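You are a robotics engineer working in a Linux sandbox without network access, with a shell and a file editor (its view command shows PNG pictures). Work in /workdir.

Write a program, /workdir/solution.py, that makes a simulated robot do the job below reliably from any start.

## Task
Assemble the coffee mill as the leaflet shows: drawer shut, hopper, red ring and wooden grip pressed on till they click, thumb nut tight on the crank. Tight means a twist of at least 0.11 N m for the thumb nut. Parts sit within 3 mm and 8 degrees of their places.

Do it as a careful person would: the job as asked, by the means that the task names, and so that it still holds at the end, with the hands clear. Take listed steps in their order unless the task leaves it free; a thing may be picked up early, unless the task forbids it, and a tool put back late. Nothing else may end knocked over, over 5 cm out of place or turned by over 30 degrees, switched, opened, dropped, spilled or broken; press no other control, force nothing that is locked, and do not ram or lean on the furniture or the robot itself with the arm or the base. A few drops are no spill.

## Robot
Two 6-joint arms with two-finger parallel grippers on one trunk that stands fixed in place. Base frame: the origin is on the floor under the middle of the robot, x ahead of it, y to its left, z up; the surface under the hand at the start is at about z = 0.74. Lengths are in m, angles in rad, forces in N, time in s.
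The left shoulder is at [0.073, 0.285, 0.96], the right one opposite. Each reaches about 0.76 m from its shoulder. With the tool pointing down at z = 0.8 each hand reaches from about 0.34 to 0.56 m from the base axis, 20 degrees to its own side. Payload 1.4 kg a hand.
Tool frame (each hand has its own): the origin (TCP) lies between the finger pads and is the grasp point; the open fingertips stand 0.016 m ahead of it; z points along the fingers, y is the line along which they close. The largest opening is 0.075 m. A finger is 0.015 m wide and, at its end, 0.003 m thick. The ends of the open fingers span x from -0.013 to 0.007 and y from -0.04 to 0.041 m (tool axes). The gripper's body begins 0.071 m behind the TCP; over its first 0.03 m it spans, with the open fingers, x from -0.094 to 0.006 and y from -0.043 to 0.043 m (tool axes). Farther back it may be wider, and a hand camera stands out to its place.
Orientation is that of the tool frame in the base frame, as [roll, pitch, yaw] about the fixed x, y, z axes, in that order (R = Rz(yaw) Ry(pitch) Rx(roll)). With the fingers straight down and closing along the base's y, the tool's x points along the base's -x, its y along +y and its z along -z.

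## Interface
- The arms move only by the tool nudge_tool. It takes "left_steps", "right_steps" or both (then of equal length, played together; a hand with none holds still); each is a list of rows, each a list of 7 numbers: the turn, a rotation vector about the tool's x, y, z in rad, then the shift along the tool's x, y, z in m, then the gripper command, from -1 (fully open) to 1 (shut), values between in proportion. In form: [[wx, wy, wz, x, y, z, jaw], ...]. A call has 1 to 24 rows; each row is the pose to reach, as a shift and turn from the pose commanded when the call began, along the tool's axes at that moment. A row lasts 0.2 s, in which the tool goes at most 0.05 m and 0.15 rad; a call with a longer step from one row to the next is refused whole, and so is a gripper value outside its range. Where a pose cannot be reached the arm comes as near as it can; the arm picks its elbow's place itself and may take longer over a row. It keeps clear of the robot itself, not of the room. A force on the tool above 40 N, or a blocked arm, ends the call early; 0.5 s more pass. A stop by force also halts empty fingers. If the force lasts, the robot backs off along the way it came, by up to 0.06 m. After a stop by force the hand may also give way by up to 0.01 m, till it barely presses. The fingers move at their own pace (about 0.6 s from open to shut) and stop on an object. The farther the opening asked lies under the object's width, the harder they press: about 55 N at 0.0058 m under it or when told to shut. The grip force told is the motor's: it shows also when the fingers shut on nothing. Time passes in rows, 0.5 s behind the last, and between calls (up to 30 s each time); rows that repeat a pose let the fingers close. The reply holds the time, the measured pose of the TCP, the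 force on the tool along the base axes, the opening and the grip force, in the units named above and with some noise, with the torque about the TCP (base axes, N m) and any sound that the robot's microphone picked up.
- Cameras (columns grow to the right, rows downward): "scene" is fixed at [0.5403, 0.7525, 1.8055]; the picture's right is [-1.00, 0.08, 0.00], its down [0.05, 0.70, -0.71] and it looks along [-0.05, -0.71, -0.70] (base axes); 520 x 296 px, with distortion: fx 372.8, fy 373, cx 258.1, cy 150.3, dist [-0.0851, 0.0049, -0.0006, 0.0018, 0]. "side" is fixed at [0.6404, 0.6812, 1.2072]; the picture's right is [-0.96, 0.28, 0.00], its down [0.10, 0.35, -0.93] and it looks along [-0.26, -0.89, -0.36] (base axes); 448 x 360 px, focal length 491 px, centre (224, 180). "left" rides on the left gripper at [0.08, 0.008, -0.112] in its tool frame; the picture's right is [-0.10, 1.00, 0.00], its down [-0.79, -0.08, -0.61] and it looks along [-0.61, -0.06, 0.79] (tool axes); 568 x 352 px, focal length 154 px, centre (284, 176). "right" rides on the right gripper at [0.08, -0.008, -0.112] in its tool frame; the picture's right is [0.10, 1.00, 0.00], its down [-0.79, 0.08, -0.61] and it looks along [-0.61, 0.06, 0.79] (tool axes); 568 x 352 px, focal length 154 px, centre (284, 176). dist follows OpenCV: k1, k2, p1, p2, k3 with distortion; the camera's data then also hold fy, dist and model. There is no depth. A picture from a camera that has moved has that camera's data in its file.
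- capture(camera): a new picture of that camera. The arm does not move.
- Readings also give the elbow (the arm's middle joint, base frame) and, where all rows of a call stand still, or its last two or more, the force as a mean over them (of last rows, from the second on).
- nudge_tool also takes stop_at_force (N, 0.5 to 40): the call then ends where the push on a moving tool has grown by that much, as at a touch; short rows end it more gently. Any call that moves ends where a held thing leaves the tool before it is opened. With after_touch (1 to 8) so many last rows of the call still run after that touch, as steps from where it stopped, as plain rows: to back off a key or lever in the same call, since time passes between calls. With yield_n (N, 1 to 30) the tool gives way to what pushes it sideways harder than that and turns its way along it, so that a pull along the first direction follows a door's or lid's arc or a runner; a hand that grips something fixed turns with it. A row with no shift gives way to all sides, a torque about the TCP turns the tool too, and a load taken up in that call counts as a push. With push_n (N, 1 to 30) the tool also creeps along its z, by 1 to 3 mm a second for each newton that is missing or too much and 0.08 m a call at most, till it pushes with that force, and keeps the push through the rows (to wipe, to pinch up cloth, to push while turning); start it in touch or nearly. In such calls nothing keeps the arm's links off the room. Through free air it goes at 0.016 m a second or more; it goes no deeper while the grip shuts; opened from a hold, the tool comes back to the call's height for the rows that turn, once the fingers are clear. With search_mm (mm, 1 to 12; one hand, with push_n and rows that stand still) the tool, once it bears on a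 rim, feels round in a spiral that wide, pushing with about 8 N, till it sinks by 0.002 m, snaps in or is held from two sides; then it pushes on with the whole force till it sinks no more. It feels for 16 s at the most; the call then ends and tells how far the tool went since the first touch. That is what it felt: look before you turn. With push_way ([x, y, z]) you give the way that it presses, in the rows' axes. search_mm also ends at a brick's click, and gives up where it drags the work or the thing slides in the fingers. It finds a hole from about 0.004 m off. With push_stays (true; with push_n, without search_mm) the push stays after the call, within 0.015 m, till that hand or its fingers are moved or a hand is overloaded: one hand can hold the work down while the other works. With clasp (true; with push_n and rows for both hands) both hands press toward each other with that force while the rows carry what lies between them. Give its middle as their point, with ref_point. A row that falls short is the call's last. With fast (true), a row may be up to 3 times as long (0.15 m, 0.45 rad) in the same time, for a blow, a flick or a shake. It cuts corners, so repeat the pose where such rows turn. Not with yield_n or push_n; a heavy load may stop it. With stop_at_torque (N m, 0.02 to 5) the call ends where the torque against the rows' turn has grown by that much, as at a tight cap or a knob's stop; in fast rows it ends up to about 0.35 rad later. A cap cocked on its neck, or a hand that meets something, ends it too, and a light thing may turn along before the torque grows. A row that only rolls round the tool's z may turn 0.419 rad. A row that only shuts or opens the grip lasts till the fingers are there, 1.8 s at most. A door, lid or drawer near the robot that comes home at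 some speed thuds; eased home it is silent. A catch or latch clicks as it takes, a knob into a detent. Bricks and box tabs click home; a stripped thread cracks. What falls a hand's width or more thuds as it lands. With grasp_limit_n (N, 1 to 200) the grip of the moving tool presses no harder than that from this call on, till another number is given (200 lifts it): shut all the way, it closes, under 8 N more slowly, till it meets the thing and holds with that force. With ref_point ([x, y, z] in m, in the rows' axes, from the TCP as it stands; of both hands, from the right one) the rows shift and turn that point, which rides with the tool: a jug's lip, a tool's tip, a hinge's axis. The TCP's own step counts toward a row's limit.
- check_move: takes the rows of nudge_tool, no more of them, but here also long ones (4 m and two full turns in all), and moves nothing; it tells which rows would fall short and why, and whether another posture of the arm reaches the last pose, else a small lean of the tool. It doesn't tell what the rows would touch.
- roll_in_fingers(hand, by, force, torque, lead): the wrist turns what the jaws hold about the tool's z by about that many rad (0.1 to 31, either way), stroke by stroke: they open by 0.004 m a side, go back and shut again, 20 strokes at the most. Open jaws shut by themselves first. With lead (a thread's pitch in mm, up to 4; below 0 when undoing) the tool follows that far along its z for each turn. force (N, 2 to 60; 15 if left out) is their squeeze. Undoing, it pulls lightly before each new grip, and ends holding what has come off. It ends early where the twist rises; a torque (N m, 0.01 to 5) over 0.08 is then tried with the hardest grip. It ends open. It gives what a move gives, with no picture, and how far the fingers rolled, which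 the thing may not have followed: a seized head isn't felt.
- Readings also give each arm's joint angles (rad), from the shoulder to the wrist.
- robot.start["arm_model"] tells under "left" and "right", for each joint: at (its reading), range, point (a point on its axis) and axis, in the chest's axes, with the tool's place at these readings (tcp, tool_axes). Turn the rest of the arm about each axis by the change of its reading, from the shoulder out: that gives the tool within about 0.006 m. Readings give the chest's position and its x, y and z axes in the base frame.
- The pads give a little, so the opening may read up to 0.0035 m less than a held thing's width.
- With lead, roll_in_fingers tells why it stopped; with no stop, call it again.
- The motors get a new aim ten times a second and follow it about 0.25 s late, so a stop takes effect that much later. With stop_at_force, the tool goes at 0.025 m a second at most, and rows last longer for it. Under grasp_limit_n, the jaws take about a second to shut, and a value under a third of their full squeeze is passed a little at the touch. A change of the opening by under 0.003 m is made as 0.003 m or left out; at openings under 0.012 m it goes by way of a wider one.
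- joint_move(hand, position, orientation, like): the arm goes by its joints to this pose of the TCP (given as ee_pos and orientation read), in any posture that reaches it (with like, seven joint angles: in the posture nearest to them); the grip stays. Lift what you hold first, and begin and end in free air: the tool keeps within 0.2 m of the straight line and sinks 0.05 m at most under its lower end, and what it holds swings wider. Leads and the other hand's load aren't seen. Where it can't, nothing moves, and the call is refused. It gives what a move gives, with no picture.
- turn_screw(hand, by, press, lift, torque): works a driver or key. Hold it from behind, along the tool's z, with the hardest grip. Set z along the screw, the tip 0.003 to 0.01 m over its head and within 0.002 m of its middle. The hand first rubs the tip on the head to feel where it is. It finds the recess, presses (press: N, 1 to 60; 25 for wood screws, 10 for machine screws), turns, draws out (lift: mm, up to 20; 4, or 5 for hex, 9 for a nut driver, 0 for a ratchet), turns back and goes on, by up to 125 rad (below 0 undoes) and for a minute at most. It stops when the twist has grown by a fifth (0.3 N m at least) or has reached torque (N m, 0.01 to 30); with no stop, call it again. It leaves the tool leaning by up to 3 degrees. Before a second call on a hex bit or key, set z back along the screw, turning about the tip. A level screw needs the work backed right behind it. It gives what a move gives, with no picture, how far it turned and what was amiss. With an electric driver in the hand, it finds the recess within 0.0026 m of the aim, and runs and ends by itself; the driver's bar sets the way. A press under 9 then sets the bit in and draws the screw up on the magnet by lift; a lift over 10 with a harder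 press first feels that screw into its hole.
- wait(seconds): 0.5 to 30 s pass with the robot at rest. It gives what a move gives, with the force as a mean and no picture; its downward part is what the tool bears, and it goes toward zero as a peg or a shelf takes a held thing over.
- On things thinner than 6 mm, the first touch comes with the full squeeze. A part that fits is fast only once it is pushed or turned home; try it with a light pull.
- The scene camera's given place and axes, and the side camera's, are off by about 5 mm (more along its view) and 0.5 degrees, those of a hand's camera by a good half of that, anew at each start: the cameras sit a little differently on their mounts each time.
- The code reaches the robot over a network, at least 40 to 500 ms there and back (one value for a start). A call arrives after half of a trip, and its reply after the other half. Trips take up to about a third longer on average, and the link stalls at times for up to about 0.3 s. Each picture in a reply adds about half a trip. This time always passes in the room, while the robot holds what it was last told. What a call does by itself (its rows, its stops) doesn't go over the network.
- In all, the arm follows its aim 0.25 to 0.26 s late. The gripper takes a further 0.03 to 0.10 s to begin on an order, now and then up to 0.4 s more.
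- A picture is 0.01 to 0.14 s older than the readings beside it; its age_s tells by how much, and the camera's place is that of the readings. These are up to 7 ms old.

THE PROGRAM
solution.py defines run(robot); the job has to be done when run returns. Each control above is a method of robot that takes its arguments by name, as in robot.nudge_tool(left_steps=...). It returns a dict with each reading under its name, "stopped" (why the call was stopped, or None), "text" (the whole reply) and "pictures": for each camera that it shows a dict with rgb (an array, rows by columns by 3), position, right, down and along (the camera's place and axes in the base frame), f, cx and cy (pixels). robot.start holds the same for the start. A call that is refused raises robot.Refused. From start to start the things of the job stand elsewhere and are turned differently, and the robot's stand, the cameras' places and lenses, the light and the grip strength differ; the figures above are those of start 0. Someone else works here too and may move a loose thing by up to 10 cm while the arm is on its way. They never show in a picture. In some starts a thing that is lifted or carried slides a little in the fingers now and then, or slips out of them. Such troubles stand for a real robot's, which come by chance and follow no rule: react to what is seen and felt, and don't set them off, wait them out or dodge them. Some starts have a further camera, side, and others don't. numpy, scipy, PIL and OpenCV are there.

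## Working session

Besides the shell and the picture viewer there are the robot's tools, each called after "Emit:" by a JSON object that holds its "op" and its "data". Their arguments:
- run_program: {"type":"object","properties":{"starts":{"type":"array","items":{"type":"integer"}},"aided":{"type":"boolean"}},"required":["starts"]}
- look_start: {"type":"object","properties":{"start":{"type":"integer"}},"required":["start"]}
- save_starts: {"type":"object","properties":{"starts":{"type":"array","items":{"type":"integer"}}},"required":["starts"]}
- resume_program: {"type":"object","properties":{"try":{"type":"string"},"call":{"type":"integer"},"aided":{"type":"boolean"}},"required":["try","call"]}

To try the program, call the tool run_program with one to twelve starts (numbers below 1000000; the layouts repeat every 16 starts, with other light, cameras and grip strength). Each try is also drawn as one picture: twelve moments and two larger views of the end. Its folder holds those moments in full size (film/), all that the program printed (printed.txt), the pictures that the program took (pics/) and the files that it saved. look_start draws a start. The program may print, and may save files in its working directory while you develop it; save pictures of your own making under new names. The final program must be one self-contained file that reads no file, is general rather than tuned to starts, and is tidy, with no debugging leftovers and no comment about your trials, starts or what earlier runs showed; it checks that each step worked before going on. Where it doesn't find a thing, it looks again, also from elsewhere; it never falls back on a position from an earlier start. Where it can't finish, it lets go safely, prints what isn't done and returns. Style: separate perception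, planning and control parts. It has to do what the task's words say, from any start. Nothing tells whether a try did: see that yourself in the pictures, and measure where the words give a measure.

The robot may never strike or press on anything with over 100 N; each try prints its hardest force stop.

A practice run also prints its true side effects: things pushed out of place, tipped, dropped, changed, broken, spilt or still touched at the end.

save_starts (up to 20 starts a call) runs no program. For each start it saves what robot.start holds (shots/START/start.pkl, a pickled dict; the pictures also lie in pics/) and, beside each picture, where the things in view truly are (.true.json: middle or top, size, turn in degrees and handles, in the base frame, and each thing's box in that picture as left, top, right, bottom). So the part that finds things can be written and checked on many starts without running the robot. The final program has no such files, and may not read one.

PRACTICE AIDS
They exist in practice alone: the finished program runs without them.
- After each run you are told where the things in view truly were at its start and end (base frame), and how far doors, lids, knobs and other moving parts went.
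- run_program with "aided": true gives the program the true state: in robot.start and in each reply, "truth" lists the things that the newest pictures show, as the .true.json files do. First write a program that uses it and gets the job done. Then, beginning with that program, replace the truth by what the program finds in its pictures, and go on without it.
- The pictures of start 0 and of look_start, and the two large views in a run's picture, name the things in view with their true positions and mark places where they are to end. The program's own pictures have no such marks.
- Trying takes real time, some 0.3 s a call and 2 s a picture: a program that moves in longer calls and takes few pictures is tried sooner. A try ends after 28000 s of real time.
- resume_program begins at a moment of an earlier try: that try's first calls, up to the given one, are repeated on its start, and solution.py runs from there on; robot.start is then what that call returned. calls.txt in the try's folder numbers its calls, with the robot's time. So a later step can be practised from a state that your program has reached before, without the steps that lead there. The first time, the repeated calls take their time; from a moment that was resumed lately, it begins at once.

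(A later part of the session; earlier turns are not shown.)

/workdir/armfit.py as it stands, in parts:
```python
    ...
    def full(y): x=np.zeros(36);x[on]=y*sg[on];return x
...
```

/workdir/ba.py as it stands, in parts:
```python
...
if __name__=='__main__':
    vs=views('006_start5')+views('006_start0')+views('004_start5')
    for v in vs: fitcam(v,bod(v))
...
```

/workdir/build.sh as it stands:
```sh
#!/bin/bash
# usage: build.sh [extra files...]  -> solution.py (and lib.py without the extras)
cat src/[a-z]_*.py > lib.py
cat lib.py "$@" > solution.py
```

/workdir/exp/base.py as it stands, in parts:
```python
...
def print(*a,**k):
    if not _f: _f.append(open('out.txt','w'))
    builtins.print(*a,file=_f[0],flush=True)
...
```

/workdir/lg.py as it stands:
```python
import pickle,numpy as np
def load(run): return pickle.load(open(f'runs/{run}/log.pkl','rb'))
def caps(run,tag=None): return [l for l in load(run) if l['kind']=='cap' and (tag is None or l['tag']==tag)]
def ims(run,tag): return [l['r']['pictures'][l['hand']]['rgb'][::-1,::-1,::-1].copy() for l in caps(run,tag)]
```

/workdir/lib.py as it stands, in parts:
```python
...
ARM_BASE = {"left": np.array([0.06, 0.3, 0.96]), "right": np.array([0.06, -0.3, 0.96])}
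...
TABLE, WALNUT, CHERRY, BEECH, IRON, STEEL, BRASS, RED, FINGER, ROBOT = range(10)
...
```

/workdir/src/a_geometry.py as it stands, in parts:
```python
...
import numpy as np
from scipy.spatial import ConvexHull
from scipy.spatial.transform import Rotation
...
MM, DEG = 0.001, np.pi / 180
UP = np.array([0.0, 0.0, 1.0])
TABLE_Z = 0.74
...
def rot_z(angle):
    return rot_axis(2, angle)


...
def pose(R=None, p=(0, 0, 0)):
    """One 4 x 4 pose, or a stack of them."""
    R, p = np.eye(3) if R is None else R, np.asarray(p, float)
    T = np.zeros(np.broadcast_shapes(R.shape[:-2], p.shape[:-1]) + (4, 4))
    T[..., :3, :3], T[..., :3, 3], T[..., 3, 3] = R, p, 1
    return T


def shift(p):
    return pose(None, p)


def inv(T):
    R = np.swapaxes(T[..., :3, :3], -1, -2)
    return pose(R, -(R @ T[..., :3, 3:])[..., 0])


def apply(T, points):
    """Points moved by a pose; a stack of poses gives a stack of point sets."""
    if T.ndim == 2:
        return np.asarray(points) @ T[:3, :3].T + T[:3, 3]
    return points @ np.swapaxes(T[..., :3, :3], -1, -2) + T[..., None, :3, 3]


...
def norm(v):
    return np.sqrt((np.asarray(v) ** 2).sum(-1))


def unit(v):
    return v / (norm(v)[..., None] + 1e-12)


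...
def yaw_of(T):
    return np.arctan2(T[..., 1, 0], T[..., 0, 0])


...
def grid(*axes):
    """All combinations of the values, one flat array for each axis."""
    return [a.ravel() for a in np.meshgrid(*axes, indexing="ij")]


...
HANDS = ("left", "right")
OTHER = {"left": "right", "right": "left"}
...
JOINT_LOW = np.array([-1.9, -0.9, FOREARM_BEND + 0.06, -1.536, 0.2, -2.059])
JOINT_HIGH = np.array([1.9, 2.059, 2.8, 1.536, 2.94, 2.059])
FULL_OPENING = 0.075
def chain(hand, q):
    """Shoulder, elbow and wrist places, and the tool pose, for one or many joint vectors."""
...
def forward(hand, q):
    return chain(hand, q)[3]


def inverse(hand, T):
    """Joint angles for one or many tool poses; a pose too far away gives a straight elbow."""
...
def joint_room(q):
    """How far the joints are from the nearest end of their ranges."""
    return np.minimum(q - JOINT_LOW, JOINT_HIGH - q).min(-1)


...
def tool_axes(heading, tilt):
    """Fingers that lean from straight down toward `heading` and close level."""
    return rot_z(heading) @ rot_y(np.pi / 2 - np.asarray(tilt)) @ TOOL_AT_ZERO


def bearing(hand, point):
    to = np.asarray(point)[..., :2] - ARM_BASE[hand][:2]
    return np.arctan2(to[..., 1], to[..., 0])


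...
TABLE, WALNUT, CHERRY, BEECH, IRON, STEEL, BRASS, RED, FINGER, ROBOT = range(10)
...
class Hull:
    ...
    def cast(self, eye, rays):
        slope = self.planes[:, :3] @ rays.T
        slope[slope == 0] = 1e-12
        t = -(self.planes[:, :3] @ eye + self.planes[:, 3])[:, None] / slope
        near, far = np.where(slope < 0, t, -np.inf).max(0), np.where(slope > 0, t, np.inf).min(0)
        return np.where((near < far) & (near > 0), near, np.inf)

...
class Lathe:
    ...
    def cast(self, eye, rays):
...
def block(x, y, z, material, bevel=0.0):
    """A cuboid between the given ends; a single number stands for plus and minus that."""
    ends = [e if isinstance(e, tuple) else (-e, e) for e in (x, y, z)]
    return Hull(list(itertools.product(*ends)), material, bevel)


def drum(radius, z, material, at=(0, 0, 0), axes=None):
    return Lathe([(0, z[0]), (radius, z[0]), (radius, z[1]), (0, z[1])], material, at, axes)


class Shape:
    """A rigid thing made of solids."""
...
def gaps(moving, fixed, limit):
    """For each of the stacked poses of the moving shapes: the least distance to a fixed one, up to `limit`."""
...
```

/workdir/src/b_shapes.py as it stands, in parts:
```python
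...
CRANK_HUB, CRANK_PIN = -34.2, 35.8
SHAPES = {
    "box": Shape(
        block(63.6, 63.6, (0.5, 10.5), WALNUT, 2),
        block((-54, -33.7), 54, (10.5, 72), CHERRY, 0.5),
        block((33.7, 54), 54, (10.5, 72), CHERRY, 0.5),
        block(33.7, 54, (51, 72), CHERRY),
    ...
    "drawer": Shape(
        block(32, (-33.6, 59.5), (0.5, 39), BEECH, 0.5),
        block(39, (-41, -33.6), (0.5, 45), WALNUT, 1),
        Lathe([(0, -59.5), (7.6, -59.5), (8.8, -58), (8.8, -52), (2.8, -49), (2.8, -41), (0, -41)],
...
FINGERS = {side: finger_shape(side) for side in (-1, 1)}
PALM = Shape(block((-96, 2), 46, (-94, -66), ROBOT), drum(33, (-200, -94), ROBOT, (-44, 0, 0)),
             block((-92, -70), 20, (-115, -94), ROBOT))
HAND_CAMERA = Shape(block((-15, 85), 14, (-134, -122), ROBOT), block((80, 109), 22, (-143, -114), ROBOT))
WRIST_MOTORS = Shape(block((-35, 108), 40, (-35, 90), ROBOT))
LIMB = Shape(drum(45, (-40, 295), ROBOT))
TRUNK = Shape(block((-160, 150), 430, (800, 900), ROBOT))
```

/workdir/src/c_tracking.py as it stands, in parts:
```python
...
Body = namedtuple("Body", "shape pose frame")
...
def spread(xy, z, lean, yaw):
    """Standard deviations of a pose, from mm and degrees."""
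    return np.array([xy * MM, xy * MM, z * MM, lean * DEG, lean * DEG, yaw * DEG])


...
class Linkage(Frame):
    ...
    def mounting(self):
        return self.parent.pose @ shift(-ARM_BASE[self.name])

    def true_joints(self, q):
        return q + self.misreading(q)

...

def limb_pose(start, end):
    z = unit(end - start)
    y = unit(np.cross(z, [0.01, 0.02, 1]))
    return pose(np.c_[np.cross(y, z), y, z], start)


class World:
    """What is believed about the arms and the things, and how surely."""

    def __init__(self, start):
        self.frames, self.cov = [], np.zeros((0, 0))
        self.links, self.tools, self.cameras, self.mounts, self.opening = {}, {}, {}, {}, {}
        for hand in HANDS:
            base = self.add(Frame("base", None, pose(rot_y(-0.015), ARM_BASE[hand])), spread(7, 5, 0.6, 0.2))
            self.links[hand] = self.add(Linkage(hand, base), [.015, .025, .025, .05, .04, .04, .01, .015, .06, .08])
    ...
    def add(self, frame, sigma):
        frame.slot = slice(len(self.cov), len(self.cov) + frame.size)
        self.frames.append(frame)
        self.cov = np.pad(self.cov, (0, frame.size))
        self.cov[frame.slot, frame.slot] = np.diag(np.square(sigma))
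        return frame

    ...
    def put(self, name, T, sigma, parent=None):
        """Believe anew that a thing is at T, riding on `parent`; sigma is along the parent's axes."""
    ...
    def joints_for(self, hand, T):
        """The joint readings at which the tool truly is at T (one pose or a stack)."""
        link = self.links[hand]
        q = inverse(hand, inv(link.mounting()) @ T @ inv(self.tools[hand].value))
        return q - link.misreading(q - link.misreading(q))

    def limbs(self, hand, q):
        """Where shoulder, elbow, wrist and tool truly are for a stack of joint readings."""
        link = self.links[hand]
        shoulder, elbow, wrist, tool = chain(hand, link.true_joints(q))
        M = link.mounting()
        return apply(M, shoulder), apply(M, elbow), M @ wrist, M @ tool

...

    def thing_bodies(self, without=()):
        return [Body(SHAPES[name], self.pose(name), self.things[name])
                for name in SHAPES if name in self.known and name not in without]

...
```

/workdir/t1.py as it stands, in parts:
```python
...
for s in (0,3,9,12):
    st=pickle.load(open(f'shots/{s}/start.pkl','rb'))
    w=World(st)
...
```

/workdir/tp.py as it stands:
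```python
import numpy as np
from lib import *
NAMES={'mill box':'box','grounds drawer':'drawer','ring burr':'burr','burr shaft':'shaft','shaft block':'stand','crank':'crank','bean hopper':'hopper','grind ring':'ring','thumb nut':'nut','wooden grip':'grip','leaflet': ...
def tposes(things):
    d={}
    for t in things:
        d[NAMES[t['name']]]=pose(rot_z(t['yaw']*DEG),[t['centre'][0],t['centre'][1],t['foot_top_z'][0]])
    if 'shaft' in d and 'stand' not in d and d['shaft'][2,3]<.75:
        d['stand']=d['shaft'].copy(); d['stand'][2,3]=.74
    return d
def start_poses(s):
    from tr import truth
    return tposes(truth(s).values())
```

View /workdir/v/a.png

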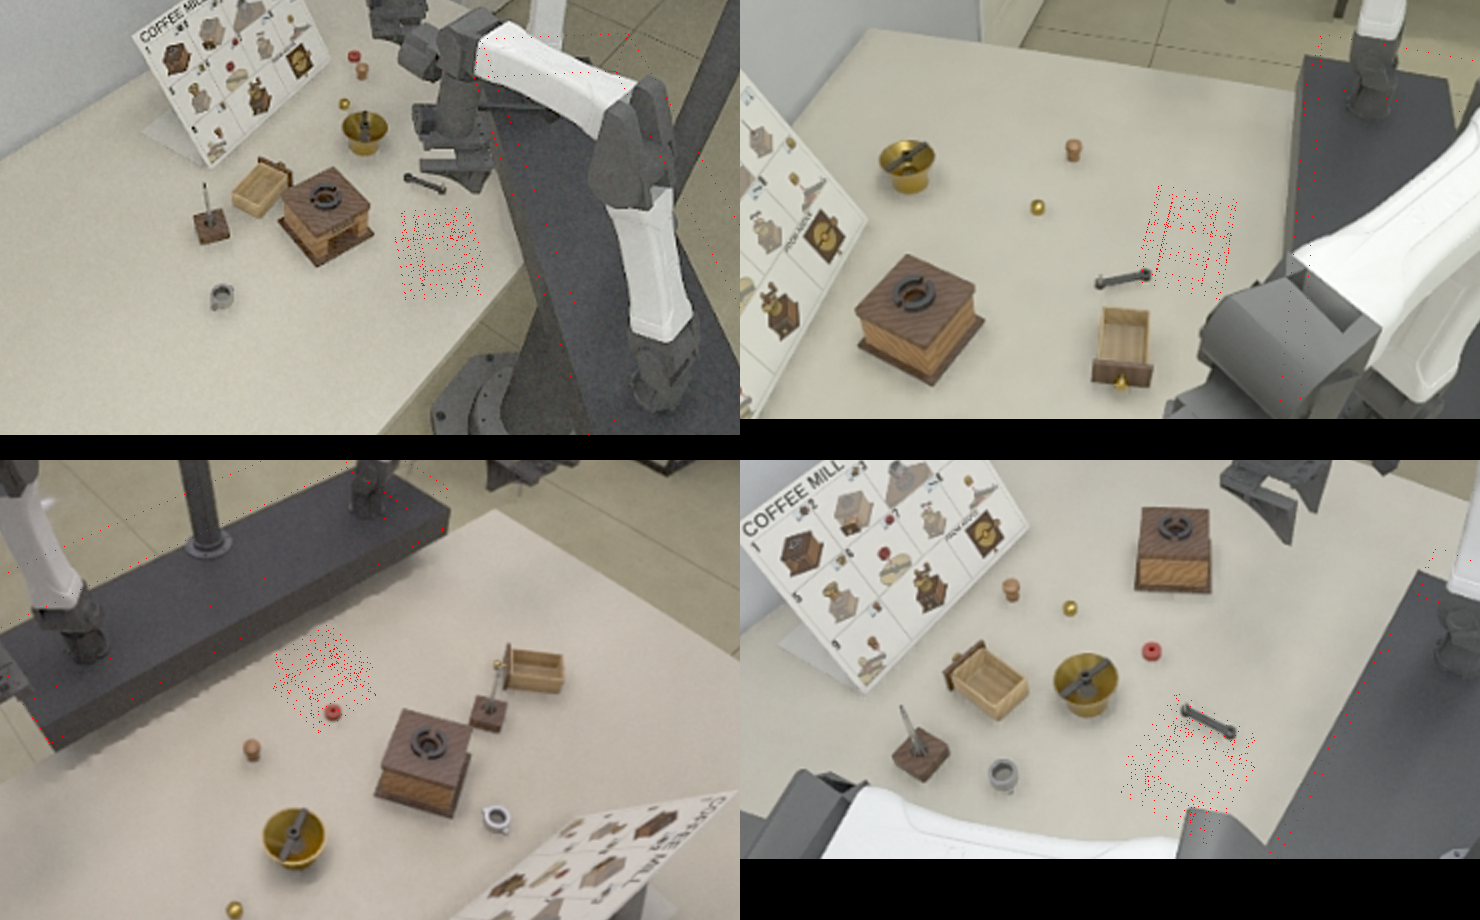

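```bash
cd /workdir; python3 - <<'E'
p='src/c_tracking.py'; s=open(p).read()
old=s[s.index('def limb_pose'):s.index('class World')]
s=s.replace(old,'''def limb_pose(start, end):
    z = unit(end - start)
    y = unit(np.cross(z, [0.01, 0.02, 1]))
    return pose(np.stack([np.cross(y, z), y, z], -1), start)


''')
old=s[s.index('    def limbs(self, hand, q):'):s.index('    def thing_bodies')]
s=s.replace(old,'''    def arm_shapes(self, hand, q, opening):
        """An arm's pieces from the fingers up, where they truly are for one or many joint readings."""
        link = self.links[hand]
        shoulder, elbow, wrist, tool = chain(hand, link.true_joints(q))
        pieces = hand_shapes(tool, opening) + [(WRIST_MOTORS, wrist), (LIMB, limb_pose(elbow, wrist[..., :3, 3])),
                                               (LIMB, limb_pose(shoulder, elbow))]
        return [(shape, link.mounting() @ T) for shape, T in pieces]

    def arm_bodies(self, hand):
        pieces = hand_shapes(self.tool(hand), self.opening[hand])
        pieces += self.arm_shapes(hand, self.links[hand].q, 0)[len(pieces):]
        return [Body(shape, T, None) for shape, T in pieces]

    def robot_bodies(self, camera):
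        """The robot as a camera sees it; only a hand's own fingers are followed."""
        bodies = [Body(TRUNK, np.eye(4), None)]
        for hand in HANDS:
            arm = self.arm_bodies(hand)
            bodies += [b._replace(frame=self.tools[hand]) for b in arm[:2]] + [arm[2]] if hand == camera else arm
        return bodies

''')
open(p,'w').write(s)
p='src/b_shapes.py'; s=open(p).read()
s=s.replace('''TRUNK = Shape(block((-160, 150), 430, (800, 900), ROBOT))
''','''TRUNK = Shape(block((-100, 150), 430, (810, 900), ROBOT), drum(35, (900, 1500), ROBOT),
              drum(55, (900, 1010), ROBOT, (60, 300, 0)), drum(55, (900, 1010), ROBOT, (60, -300, 0)))


def hand_shapes(tool, opening):
    """Both fingers, the palm and the camera, for one or many tool poses."""
    half = np.multiply.outer(opening, [0, 0.5, 0])
    return [(shape, tool @ shift(side * half)) for side, shape in FINGERS.items()] + [(PALM, tool), (HAND_CAMERA, tool)]
''')
open(p,'w').write(s)
E
cat > src/e_planning.py <<'E'

# ======================================================================================
# Planning: grasps
# ======================================================================================

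# Where a part may be held (mm, degrees): the fingertips stay above `floor`.
Grip = namedtuple("Grip", "point floor headings width opening cost")
ALL_ROUND = np.arange(0, 360, 15)
GRIPS = {
    "box": [Grip((0, 0, 91), 86, ALL_ROUND[np.abs(ALL_ROUND % 180 - 90) > 25], 54.8, 75, 0)],
    "drawer": [*(Grip((x, -37.3, 35), 24, (0, 180), 7.4, 26, 0) for x in (-22, 22)),
               *(Grip((x, 5, 30), 18, (90, 270), 4, 26, 0.3) for x in (-30, 30)),
               Grip((0, 57.5, 30), 18, (0, 180), 4, 26, 0.6)],
    "burr": [Grip((0, 0, 16.5), 12, ALL_ROUND, 37.6, 58, 0)],
    "shaft": [Grip((0, 0, 84), 60, ALL_ROUND, 8, 32, 0)],
    "hopper": [Grip((0, 0, 55), 42, (-30, -15, 0, 15, 30, 150, 165, 180, 195, 210), 17.4, 38, 0),
               Grip((-21, 0, 55), 46, (0,), 9.4, 28, 1), Grip((21, 0, 55), 46, (180,), 9.4, 28, 1)],
    "ring": [Grip((0, 0, 7), 2, ALL_ROUND, 29, 50, 0)],
    "crank": [Grip((CRANK_HUB, 0, 6), 2, (-30, -15, 0, 15, 30, 150, 165, 180, 195, 210), 18.6, 40, 0.3),
              Grip((-14, 0, 7), 2, (0, 180), 11.4, 34, 0)],
    "nut": [Grip((0, 0, 7), 2.5, ALL_ROUND, 23.4, 44, 0)],
    "grip": [Grip((0, 0, 26), 14, ALL_ROUND, 29.8, 50, 0)],
}
Grasp = namedtuple("Grasp", "tool width opening cost")
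TILTS = np.arange(-36, 67, 6) * DEG


def grasps_of(name):
    """Tool poses in the part's frame at which the open hand clears the part."""
    found = []
    for grip in GRIPS[name]:
        heading, tilt = grid(np.array(grip.headings) * DEG, TILTS)
        R = tool_axes(heading, tilt)
        depth = grip.point[2] - grip.floor - 5.5 * np.abs(np.sin(tilt))
        overlap = np.clip(depth / np.cos(tilt), 4, 14)
        lift = np.maximum(overlap * np.cos(tilt) - depth, 0)
        p = grip.point - (16 - overlap)[:, None] * R[..., 2] + lift[:, None] * UP
        found.append([pose(R, p * MM), *np.outer([grip.width * MM, grip.opening * MM, grip.cost], np.ones(len(p)))])
    grasps = Grasp(*map(np.concatenate, zip(*found)))
    clear = gaps(hand_shapes(grasps.tool, grasps.opening), [(SHAPES[name], np.eye(4))], 3 * MM) > 1.4 * MM
    return Grasp(*(a[clear] for a in grasps))


# ======================================================================================
# Planning: transfers, paths and viewpoints
# ======================================================================================

class Setback(Exception):
    """A step didn't go as planned."""


Transfer = namedtuple("Transfer", "cost hand grasp goal")
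LEAST_ROOM, TRAVEL_GAP, HOLD_GAP = 0.09, 30 * MM, 5 * MM
REST = np.array([-0.1, 0.0, 1.7, 1.15, np.pi / 2, 0.0])


def raised(T, height):
    return shift(np.multiply.outer(height, UP)) @ T


def within_limits(q, room=LEAST_ROOM):
    return np.clip(q, JOINT_LOW + room, JOINT_HIGH - room)


def joint_line(hand, start, end, step):
    """Joint vectors after `start` up to `end`, between which no part of the hand goes much over `step`."""
    T = forward(hand, np.linspace(start, end, 9))
    way = norm(np.diff(apply(T, np.array([[0, 0, 0], [0.1, 0, -0.13], [-0.1, 0, -0.1]])), axis=0)).max() * 8
    return np.linspace(start, end, int(way / step) + 2)[1:]


class Planner:
    """Chooses how to move, from what the world is believed to be."""

    def __init__(self, world):
        self.world = world
        self.grasps = {name: grasps_of(name) for name in GRIPS}

    def clearance(self, hand, q, opening, without=(), load=None, other_arm=True):
        """For a stack of joint readings: how near the arm and its load come to anything."""
        world = self.world
        moving = world.arm_shapes(hand, q, opening)[:-1]
        if load:
            moving.append((SHAPES[load], moving[2][1] @ inv(world.tool(hand)) @ world.pose(load)))
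        fixed = world.thing_bodies([*without, load]) + [(TRUNK, np.eye(4))]
        gap = gaps(moving, fixed + (world.arm_bodies(OTHER[hand]) if other_arm else []), TRAVEL_GAP)
        heights = [(T[:, 2, :3] @ shape.corners.T).min(1) + T[:, 2, 3] - TABLE_Z for shape, T in moving]
        return np.min([gap, *heights[2 if without else 0:]], axis=0)

    def reach_costs(self, name, hand, places, rise, steepness=1.0):
        """By place and grasp: how awkward it is for the arm to hold the part there and `rise` above."""
        tools = places[:, None] @ self.grasps[name].tool
        q, above = (self.world.joints_for(hand, T) for T in (tools, raised(tools, rise)))
        room = np.minimum(joint_room(q), joint_room(above))
        tilt = np.arctan2(-tools[..., 2, 0], -tools[..., 2, 2])
        cost = (2 * steepness * (tilt - 0.2) ** 2 + 0.15 * q[..., 5] ** 2 + 4 * np.maximum(0.25 - room, 0)
                + self.grasps[name].cost)
        return np.where((room > LEAST_ROOM) & (np.abs(tools[..., 2, 1]) < 0.2), cost, np.inf)

    def crowding_costs(self, name, hand, places, rise, costs, touching=()):
        """Adds to these costs for how near the hand comes to other things."""
        costs, grasps = costs.copy(), self.grasps[name]
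        place, grasp = np.nonzero(np.isfinite(costs))
        if len(place):
            tools, opening = places[place] @ grasps.tool[grasp], grasps.opening[grasp]
            _, first, same = np.unique(tools.reshape(-1, 16).round(4) + 0.0, True, True, axis=0)
            gap = np.min([self.clearance(hand, self.world.joints_for(hand, raised(tools[first], height)), opening[first],
                                         [name, *touching], other_arm=False) for height in (0, rise)], axis=0)
            costs[place, grasp] += np.where(gap > HOLD_GAP, 2 * (1 - gap / TRAVEL_GAP) ** 3, np.inf)[same.ravel()]
        return costs

    def pick_costs(self, name, rise, touching=()):
        place = self.world.pose(name)[None]
        return {hand: self.crowding_costs(name, hand, place, rise, self.reach_costs(name, hand, place, rise, 0.3), touching)
                for hand in HANDS}

    def best_of(self, name, goals, costs):
        """The cheapest transfer from tables of costs by hand, goal and grasp."""
        hand = min(costs, key=lambda h: costs[h].min())
        goal, grasp = np.unravel_index(costs[hand].argmin(), costs[hand].shape)
        return Transfer(costs[hand].min(), hand, Grasp(*(a[grasp] for a in self.grasps[name])), goals[goal])

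    def path(self, hand, goal, load=None):
        """Joint waypoints to the goal that keep well clear of everything."""
        start, opening = self.world.links[hand].q, self.world.opening[hand]
        ends = np.array([start, goal])
        tips = forward(hand, ends)
        end_gaps = self.clearance(hand, ends, opening, load=load)
        nodes = [start, goal]
        for q, T in zip(ends, tips):
            inward = -rot_z(bearing(hand, T[:3, 3]))[:, 0]
            nodes += [within_limits(inverse(hand, shift(up * UP + back * inward) @ T), 0.12)
                      for up, back in ((.03, 0), (.06, 0), (.1, 0), (.15, 0), (.22, 0), (.03, .07), (.1, .1), (.22, .1))]
            nodes += [np.r_[q[0], REST[1:]], np.r_[q[0], REST[1:] - [0.1, 0.2, 0, 0, 0]]]
        nodes = np.array(nodes)
        places = forward(hand, nodes)[:, :3, 3]
        lengths = norm(places[:, None] - places) + 0.1 * norm(nodes[:, None] - nodes) + 0.01

        def is_free(i, j, margin):
            q = joint_line(hand, nodes[i], nodes[j], 15 * MM)
            ways = norm(forward(hand, q)[:, None, :3, 3] - tips[:, :3, 3])
            needed = np.minimum((end_gaps - 0.3 * np.abs(end_gaps) - MM + 0.25 * ways).min(1), margin)
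            return (self.clearance(hand, q, opening, load=load) >= needed).all()

        for margin in (0.95 * TRAVEL_GAP, 0.5 * TRAVEL_GAP):
            edges, checked = lengths.copy(), {}
            while True:
                came_from = dijkstra(edges, indices=1, return_predecessors=True)[1]
                if came_from[0] < 0:
                    break
                route = [0]
                while route[-1] != 1:
                    route.append(came_from[route[-1]])
                for i, j in zip(route, route[1:]):
                    if (i, j) not in checked:
                        checked[i, j] = is_free(i, j, margin)
                    if not checked[i, j]:
                        edges[i, j] = edges[j, i] = 0
                        break
                else:
                    return nodes[route[1:]]
        raise Setback("no free path for the %s arm" % hand)

    def viewpoint(self, hand, target, names, slope, across=None):
        """Joints from which the hand's camera sees `target` from about `slope` above, crosswise to `across`."""
        world = self.world
        toward = bearing(hand, target)
        azimuth, rise, distance, aside, tilt = grid(toward + np.arange(-80, 81, 20) * DEG, slope + np.arange(-1, 3) * 0.2,
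                                                    [.15, .18, .22, .27, .34, .45], np.arange(-40, 41, 20) * DEG,
                                                    np.arange(10, 75, 12) * DEG)
        sight = tool_axes(azimuth, np.pi / 2 - rise)[..., 2]
        R, eye = tool_axes(azimuth + aside, tilt), target - distance[:, None] * sight
        tools = pose(R, eye - R @ world.mounts[hand][:3, 3])
        q = world.joints_for(hand, tools)
        x, y, z = (sight[:, None] @ R @ world.mounts[hand][:3, :3])[:, 0].T
        cost = distance * (6 + 4 * z) + 1.5 * np.abs(rise - slope) + 0.1 * norm(q - REST)
        if across is not None:
            cost += 1.5 * np.cos(azimuth - across) ** 2
        usable = np.flatnonzero((joint_room(q) > 0.15) & (np.abs(x) < 1.1 * z) & (y > -0.7 * z) & (y < 0.5 * z))
        usable = usable[cost[usable].argsort()]
        marks = target + 14 * MM * np.r_[np.eye(3), -np.eye(3)[:2]]
        others = world.thing_bodies(names) + world.arm_bodies(OTHER[hand])[2:]
        for batch in np.array_split(usable, len(usable) // 60 + 1):
            for k in batch[self.clearance(hand, q[batch], FULL_OPENING) >= TRAVEL_GAP] if len(batch) else ():
                depth = cast(others + hand_shapes(tools[k], FULL_OPENING)[:3], eye[k], unit(marks - eye[k]))[0]
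                if (depth > norm(marks - eye[k])).all():
                    return q[k]
        raise Setback("no viewpoint for the %s camera" % hand)

E
sed -i 's/^from scipy.spatial import ConvexHull/from scipy.sparse.csgraph import dijkstra\nfrom scipy.spatial import ConvexHull/' src/a_geometry.py
python3 - <<'E'
p='/workdir/src/b_shapes.py'; s=open(p).read()
s=s.replace('''        block(32, (-33.6, 59.5), (0.5, 39), BEECH, 0.5),
''','''        block((-32, -28), (-33.6, 59.5), (0.5, 39), BEECH, 0.5),
        block((28, 32), (-33.6, 59.5), (0.5, 39), BEECH, 0.5),
        block(28, (55.5, 59.5), (0.5, 39), BEECH, 0.5),
        block(28, (-33.6, 55.5), (0.5, 4.5), BEECH),
''')
open(p,'w').write(s)
E
python3 - <<'E'
import pickle,sys
sys.path.insert(0,'/workdir')
from lg import *
import os
os.chdir('/workdir')
for run in ('006_start0','004_start12'):
  seen=set()
  for l in load(run):
    t=l['r']['text']; k=t[:25]
    if k not in seen and len(seen)<5: seen.add(k); print(run,l['kind'],repr(l['r']['stopped']),'|',t[:330].replace('\n',' / '),'\n')
E
ls runs/006_start0/pics | head -8; head -5 runs/006_start0/calls.txt
```

```text
006_start0 nudge None | time: 2.6 / left_ee_pos: [0.3004, 0.3502, 0.97] / left_orientation: [3.136, 0.192, -3.14] / left_wrist_force: [2.5, 0.2, 1.1] / left_wrist_torque: [-0.02, 0.0, 0.06] / left_grip_width: 0.0749 / left_grip_force: 0.1 / left_joint angles: [-0.194, -0.11, 0.0, 1.953, 1.11, 1.539, -0.188] / left_elbow: [0.051, 0.2978, 1.2221] / right_ee_pos: [0.3014,  

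006_start0 nudge None | time: 3.6 / left_ee_pos: [0.3002, 0.3504, 0.9699] / left_orientation: [3.136, 0.19, -3.14] / left_wrist_force: [2.4, 0.7, 1.0] / left_wrist_torque: [0.07, 0.04, 0.0] / left_grip_width: 0.0749 / left_grip_force: 0.0 / left_joint angles: [-0.194, -0.11, 0.0, 1.953, 1.11, 1.539, -0.19] / left_elbow: [0.051, 0.2978, 1.2221] / right_ee_pos: [0.3004, - 

006_start0 nudge None | time: 6.1 / left_ee_pos: [0.3001, 0.3505, 0.9698] / left_orientation: [3.136, 0.19, -3.14] / left_wrist_force: [2.2, -0.3, 0.5] / left_wrist_torque: [0.04, 0.02, 0.01] / left_grip_width: 0.0749 / left_grip_force: 0.1 / left_joint angles: [-0.194, -0.11, 0.0, 1.953, 1.11, 1.539, -0.19] / left_elbow: [0.051, 0.2978, 1.2221] / right_ee_pos: [0.4262, 

006_start0 cap None | taken 

006_start0 nudge None | time: 9.8 / left_ee_pos: [0.2999, 0.3505, 0.9696] / left_orientation: [3.136, 0.19, -3.14] / left_wrist_force: [1.4, 0.6, 1.1] / left_wrist_torque: [0.02, 0.04, 0.04] / left_grip_width: 0.0749 / left_grip_force: 0.0 / left_joint angles: [-0.195, -0.11, 0.0, 1.955, 1.11, 1.539, -0.19] / left_elbow: [0.051, 0.2978, 1.2221] / right_ee_pos: [0.4065,  

004_start12 nudge None | time: 3.6 / left_ee_pos: [0.3005, 0.3955, 0.9932] / left_orientation: [3.134, -0.008, -3.138] / left_wrist_force: [0.3, -0.3, 0.1] / left_wrist_torque: [-0.03, 0.04, 0.01] / left_grip_width: 0.075 / left_grip_force: 0.1 / left_joint angles: [-0.318, 0.11, 0.0, 1.658, 1.379, 1.581, -0.316] / left_elbow: [0.1071, 0.3151, 1.2219] / right_ee_pos: [0. 

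004_start12 cap None | taken 

004_start12 nudge None | time: 6.7 / left_ee_pos: [0.3005, 0.3955, 0.9932] / left_orientation: [3.134, -0.008, -3.138] / left_wrist_force: [0.4, 0.6, -0.5] / left_wrist_torque: [0.0, 0.01, -0.01] / left_grip_width: 0.075 / left_grip_force: 0.1 / left_joint angles: [-0.318, 0.11, 0.0, 1.658, 1.379, 1.581, -0.316] / left_elbow: [0.1071, 0.3151, 1.2219] / right_ee_pos: [0.5 

004_start12 nudge None | time: 9.7 / left_ee_pos: [0.3005, 0.3955, 0.9932] / left_orientation: [3.134, -0.008, -3.138] / left_wrist_force: [0.0, -0.4, 0.0] / left_wrist_torque: [0.01, 0.01, 0.01] / left_grip_width: 0.075 / left_grip_force: 0.1 / left_joint angles: [-0.318, 0.11, 0.0, 1.658, 1.379, 1.581, -0.316] / left_elbow: [0.1071, 0.3151, 1.2219] / right_ee_pos: [0.5 

004_start12 nudge None | time: 13.8 / left_ee_pos: [0.3005, 0.3955, 0.9932] / left_orientation: [3.134, -0.008, -3.138] / left_wrist_force: [0.5, -0.1, 0.6] / left_wrist_torque: [-0.02, -0.01, -0.05] / left_grip_width: 0.075 / left_grip_force: 0.1 / left_joint angles: [-0.318, 0.11, 0.0, 1.658, 1.379, 1.581, -0.316] / left_elbow: [0.1071, 0.3151, 1.2219] / right_ee_pos:  

000_left.json
000_left.png
000_right.json
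000_right.png
000_scene.json
000_scene.png
000_side.json
000_side.png
1 2.6 s nudge_tool
2 3.6 s nudge_tool
3 6.1 s nudge_tool
4 6.2 s capture
5 9.8 s nudge_tool
```

```bash
cd /workdir; python3 - <<'E'
p='src/e_planning.py'; s=open(p).read()
old=s[s.index('    def pick_costs'):s.index('    def path(')]
new='''    def holding_costs(self, name, places, rise, steepness=1.0, touching=()):
        return {hand: self.crowding_costs(name, hand, places, rise, self.reach_costs(name, hand, places, rise, steepness),
                                          touching) for hand in HANDS}

    def pick_costs(self, name):
        return self.holding_costs(name, self.world.pose(name)[None], LIFT, 0.3)

    def best_of(self, name, goals, costs):
        """The cheapest transfer from tables of costs by hand, goal and grasp."""
        hand = min(costs, key=lambda h: costs[h].min())
        goal, grasp = np.unravel_index(costs[hand].argmin(), costs[hand].shape)
        return Transfer(costs[hand].min(), hand, Grasp(*(a[grasp] for a in self.grasps[name])), goals[goal])

    def transfer(self, name, goals, goal_costs):
        """The best way to take the part straight to one of the goals."""
        pick = self.pick_costs(name)
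        return self.best_of(name, goals, {hand: pick[hand] + goal_costs[hand] for hand in HANDS})

    def stopover(self, name, goal_costs=None, keep_clear=()):
        """The best way to a free spot of the table; its cost includes taking the part on from there."""
        world, pick = self.world, self.pick_costs(name)
        x, y, yaw = grid(np.arange(0.24, 0.56, 0.03), np.arange(-0.54, 0.55, 0.03), ALL_ROUND[::2] * DEG)
        spots = pose(rot_z(yaw), np.c_[x, y, np.full(len(x), TABLE_Z)])[self.random.permutation(len(x))[:1200]]
        spots = spots[world.on_table(apply(spots, SHAPES[name].corners))]
        gap = gaps([(SHAPES[name], spots)], [*world.thing_bodies([name]), *keep_clear], 60 * MM)
        spots, gap = spots[gap > 30 * MM][:160], gap[gap > 30 * MM][:160]
        extra = 20 * (60 * MM - gap) + 1.5 * norm(spots[:, :3, 3] - world.pose(name)[:3, 3])
        onward = {hand: goal_costs[hand].min(0) if goal_costs else 0 for hand in HANDS}

        def totals(there, extra):
            second = np.min([(there[hand] + onward[hand]).min(1) for hand in HANDS], axis=0)
            third = DEAD_END + 10 * norm(spots[:, :2, 3] - BETWEEN_ARMS)
            return {hand: pick[hand] + there[hand] + (np.minimum(second, third) + extra)[:, None] for hand in HANDS}

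        if not len(spots):
            raise Setback("no free spot for the " + name)
        there = {hand: self.reach_costs(name, hand, spots, LIFT, 0.5) for hand in HANDS}
        best = np.min([cost.min(1) for cost in totals(there, extra).values()], axis=0).argsort()[:12]
        spots = spots[best]
        there = {hand: self.crowding_costs(name, hand, spots, LIFT, there[hand][best]) for hand in HANDS}
        return self.best_of(name, spots, totals(there, extra[best]))

    def site(self):
        """Where to stand the box so that both hands reach it from above, and what lies in the way there."""
        world = self.world
        x, y, yaw = grid([0.28, 0.3, 0.32, 0.34, 0.36], np.arange(-3, 4) * 0.025, ALL_ROUND * DEG)
        sites = pose(rot_z(yaw), np.c_[x, y, np.full(len(x), TABLE_Z)])
        sites = sites[world.on_table(apply(sites, SHAPES["box"].corners))]
        reach = np.sort([norm(sites[:, :2, 3] - ARM_BASE[hand][:2]) for hand in HANDS], axis=0)
        in_way = {name: gaps([(room, sites) for room in rooms_against(name)], [(SHAPES[name], world.pose(name))], MM) <= 0
                  for name in world.known - {"box"}}
        cost = (60 * np.maximum(reach[0] - 0.38, 0) + 15 * np.maximum(reach[1] - 0.385, 0)
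                + sum(np.where(blocks, 1 if name in GRIPS else np.inf, 0) for name, blocks in in_way.items())
                + np.min([self.reach_costs("drawer", hand, sites @ DRAWER_MOUTH, LIFT).min(1) for hand in HANDS], axis=0))
        pick = self.pick_costs("box")
        plan = self.best_of("box", sites, {hand: pick[hand] + self.reach_costs("box", hand, sites, LIFT, 0) + cost[:, None]
                                           for hand in HANDS})
        index = np.abs(sites - plan.goal).sum((1, 2)).argmin()
        return plan, [name for name in SHAPES if name in in_way and in_way[name][index]]

'''
s=s.replace(old,new)
s=s.replace('''REST = np.array([-0.1, 0.0, 1.7, 1.15, np.pi / 2, 0.0])
''','''LIFT, DEAD_END = 40 * MM, 10.0
REST = np.array([-0.1, 0.0, 1.7, 1.15, np.pi / 2, 0.0])
BETWEEN_ARMS = np.array([0.42, 0.0])
DRAWER_MOUTH = shift(np.array([0, -118, 11]) * MM)
BOX_ROOM, DRAWER_ROOM = Shape(block(78, 78, (-9, 99), TABLE)), Shape(block(54, (-198, 0), (-9, 99), TABLE))


def rooms_against(name):
    """The spaces round the box that this thing has to stay out of."""
    return [BOX_ROOM] if name == "drawer" else [BOX_ROOM, DRAWER_ROOM]
''')
s=s.replace('''        self.grasps = {name''','''        self.random = np.random.default_rng(0)
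        self.grasps = {name''')
open(p,'w').write(s)
p='src/c_tracking.py'; s=open(p).read()
s=s.replace('''    def thing_bodies(self''','''    def on_table(self, points):
        return np.ones(len(points), bool)

    def thing_bodies(self''')
open(p,'w').write(s)
E
./build.sh; cat > t2.py <<'E'
from tp import *
import pickle,time,sys
np.set_printoptions(precision=3,suppress=True,linewidth=200)
def desc(pl,name,p):
    T=p.goal@p.grasp.tool
    return f"{name} {p.hand[0]} cost {p.cost:.1f} tilt {np.degrees(np.arctan2(-T[2,0],-T[2,2])):.0f} goal {p.goal[:2,3]} yaw {np.degrees(yaw_of(p.goal)):.0f}"
pl=None
for s in range(16):
    st=pickle.load(open(f'shots/{s}/start.pkl','rb'))
    w=World(st)
    for n,T in start_poses(s).items():
        if n in SHAPES: w.put(n,T,spread(1,1,1,1))
    t=time.time()
    if pl is None: pl=Planner(w); print({n:len(g.tool) for n,g in pl.grasps.items()},time.time()-t)
    pl.world=w; t=time.time()
    p,way=pl.site(); 
    print(s,desc(pl,'box',p),way,'%.1fs'%(time.time()-t),' '.join('%s %.1f'%(n,min(c.min() for c in pl.pick_costs(n).values())) for n in GRIPS))
E
python3 t2.py
```

```text
{'box': 324, 'drawer': 86, 'burr': 432, 'shaft': 432, 'hopper': 212, 'ring': 432, 'crank': 212, 'nut': 432, 'grip': 432} 0.16141247749328613
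0 box r cost 0.3 tilt 12 goal [0.28 0.  ] yaw -135 [] 3.4s box 0.0 drawer 0.5 burr 0.3 shaft 0.3 hopper 0.1 ring 0.0 crank 0.1 nut 0.0 grip 0.0
1 box l cost 0.3 tilt 18 goal [0.28 0.  ] yaw 60 [] 3.2s box 0.0 drawer 0.6 burr 0.0 shaft 0.0 hopper 0.0 ring 0.1 crank 0.2 nut 0.0 grip 0.0
2 box r cost 0.4 tilt 30 goal [0.28 0.  ] yaw -45 [] 3.7s box 0.1 drawer 0.5 burr 0.0 shaft 0.1 hopper 0.1 ring 0.0 crank 0.1 nut 0.0 grip 0.0
3 box l cost 0.5 tilt 30 goal [ 0.28  -0.025] yaw 30 [] 3.3s box 0.1 drawer 0.4 burr 0.0 shaft 0.0 hopper inf ring 0.0 crank 0.0 nut 0.0 grip 0.0
4 box r cost 0.4 tilt 24 goal [0.28 0.  ] yaw -45 [] 3.0s box 0.0 drawer 0.3 burr 0.0 shaft 0.1 hopper 0.1 ring 0.0 crank 0.3 nut 0.7 grip 0.1
5 box l cost 1.3 tilt 18 goal [0.28 0.  ] yaw -135 ['burr'] 3.2s box 0.0 drawer 0.3 burr 0.0 shaft 0.0 hopper 0.3 ring inf crank 0.2 nut 0.0 grip 0.0
6 box r cost 0.4 tilt 12 goal [0.28  0.025] yaw -45 [] 3.1s box 0.0 drawer 0.3 burr 0.1 shaft 0.2 hopper 0.4 ring 0.0 crank 0.0 nut 0.0 grip 0.0
7 box r cost 0.3 tilt 12 goal [0.28 0.  ] yaw 165 [] 3.3s box 0.0 drawer inf burr 0.1 shaft 0.4 hopper 0.0 ring 0.0 crank 0.2 nut 0.0 grip 0.0
8 box l cost 0.6 tilt 36 goal [0.28 0.  ] yaw 15 [] 3.6s box 0.1 drawer 0.4 burr 0.0 shaft 0.1 hopper 0.0 ring 0.2 crank 0.0 nut 0.0 grip 0.0
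9 box l cost 0.8 tilt 24 goal [0.28 0.05] yaw 120 [] 2.7s box 0.0 drawer 0.4 burr inf shaft 0.0 hopper 0.1 ring 0.0 crank 0.7 nut 0.0 grip 0.0
10 box r cost 0.3 tilt 18 goal [0.28 0.  ] yaw -135 [] 2.9s box 0.0 drawer 0.3 burr 0.0 shaft 0.0 hopper 0.0 ring 0.0 crank 0.1 nut 0.1 grip 0.0
11 box r cost 0.4 tilt 36 goal [0.28 0.  ] yaw -135 [] 2.7s box 0.1 drawer 0.3 burr 0.0 shaft 0.0 hopper 0.0 ring 0.2 crank 0.1 nut 0.1 grip 0.0
12 box r cost 0.4 tilt 12 goal [0.28  0.025] yaw -30 [] 2.7s box 0.0 drawer 0.4 burr 0.0 shaft 0.1 hopper 0.0 ring 0.0 crank 0.1 nut 0.0 grip 0.3
13 box l cost 0.5 tilt 12 goal [ 0.28  -0.025] yaw -165 [] 2.7s box 0.0 drawer 0.3 burr 0.1 shaft 0.1 hopper 0.3 ring 0.1 crank 0.1 nut 0.0 grip 0.0
14 box r cost 0.4 tilt 36 goal [0.28 0.  ] yaw -150 [] 3.1s box 0.1 drawer 0.5 burr 0.0 shaft 0.0 hopper 0.0 ring 0.0 crank 0.0 nut 0.0 grip 0.0
15 box r cost 0.4 tilt 24 goal [0.28 0.  ] yaw -135 [] 3.0s box 0.0 drawer 0.3 burr inf shaft 0.9 hopper 0.0 ring 0.0 crank 0.0 nut 0.0 grip 0.2
```

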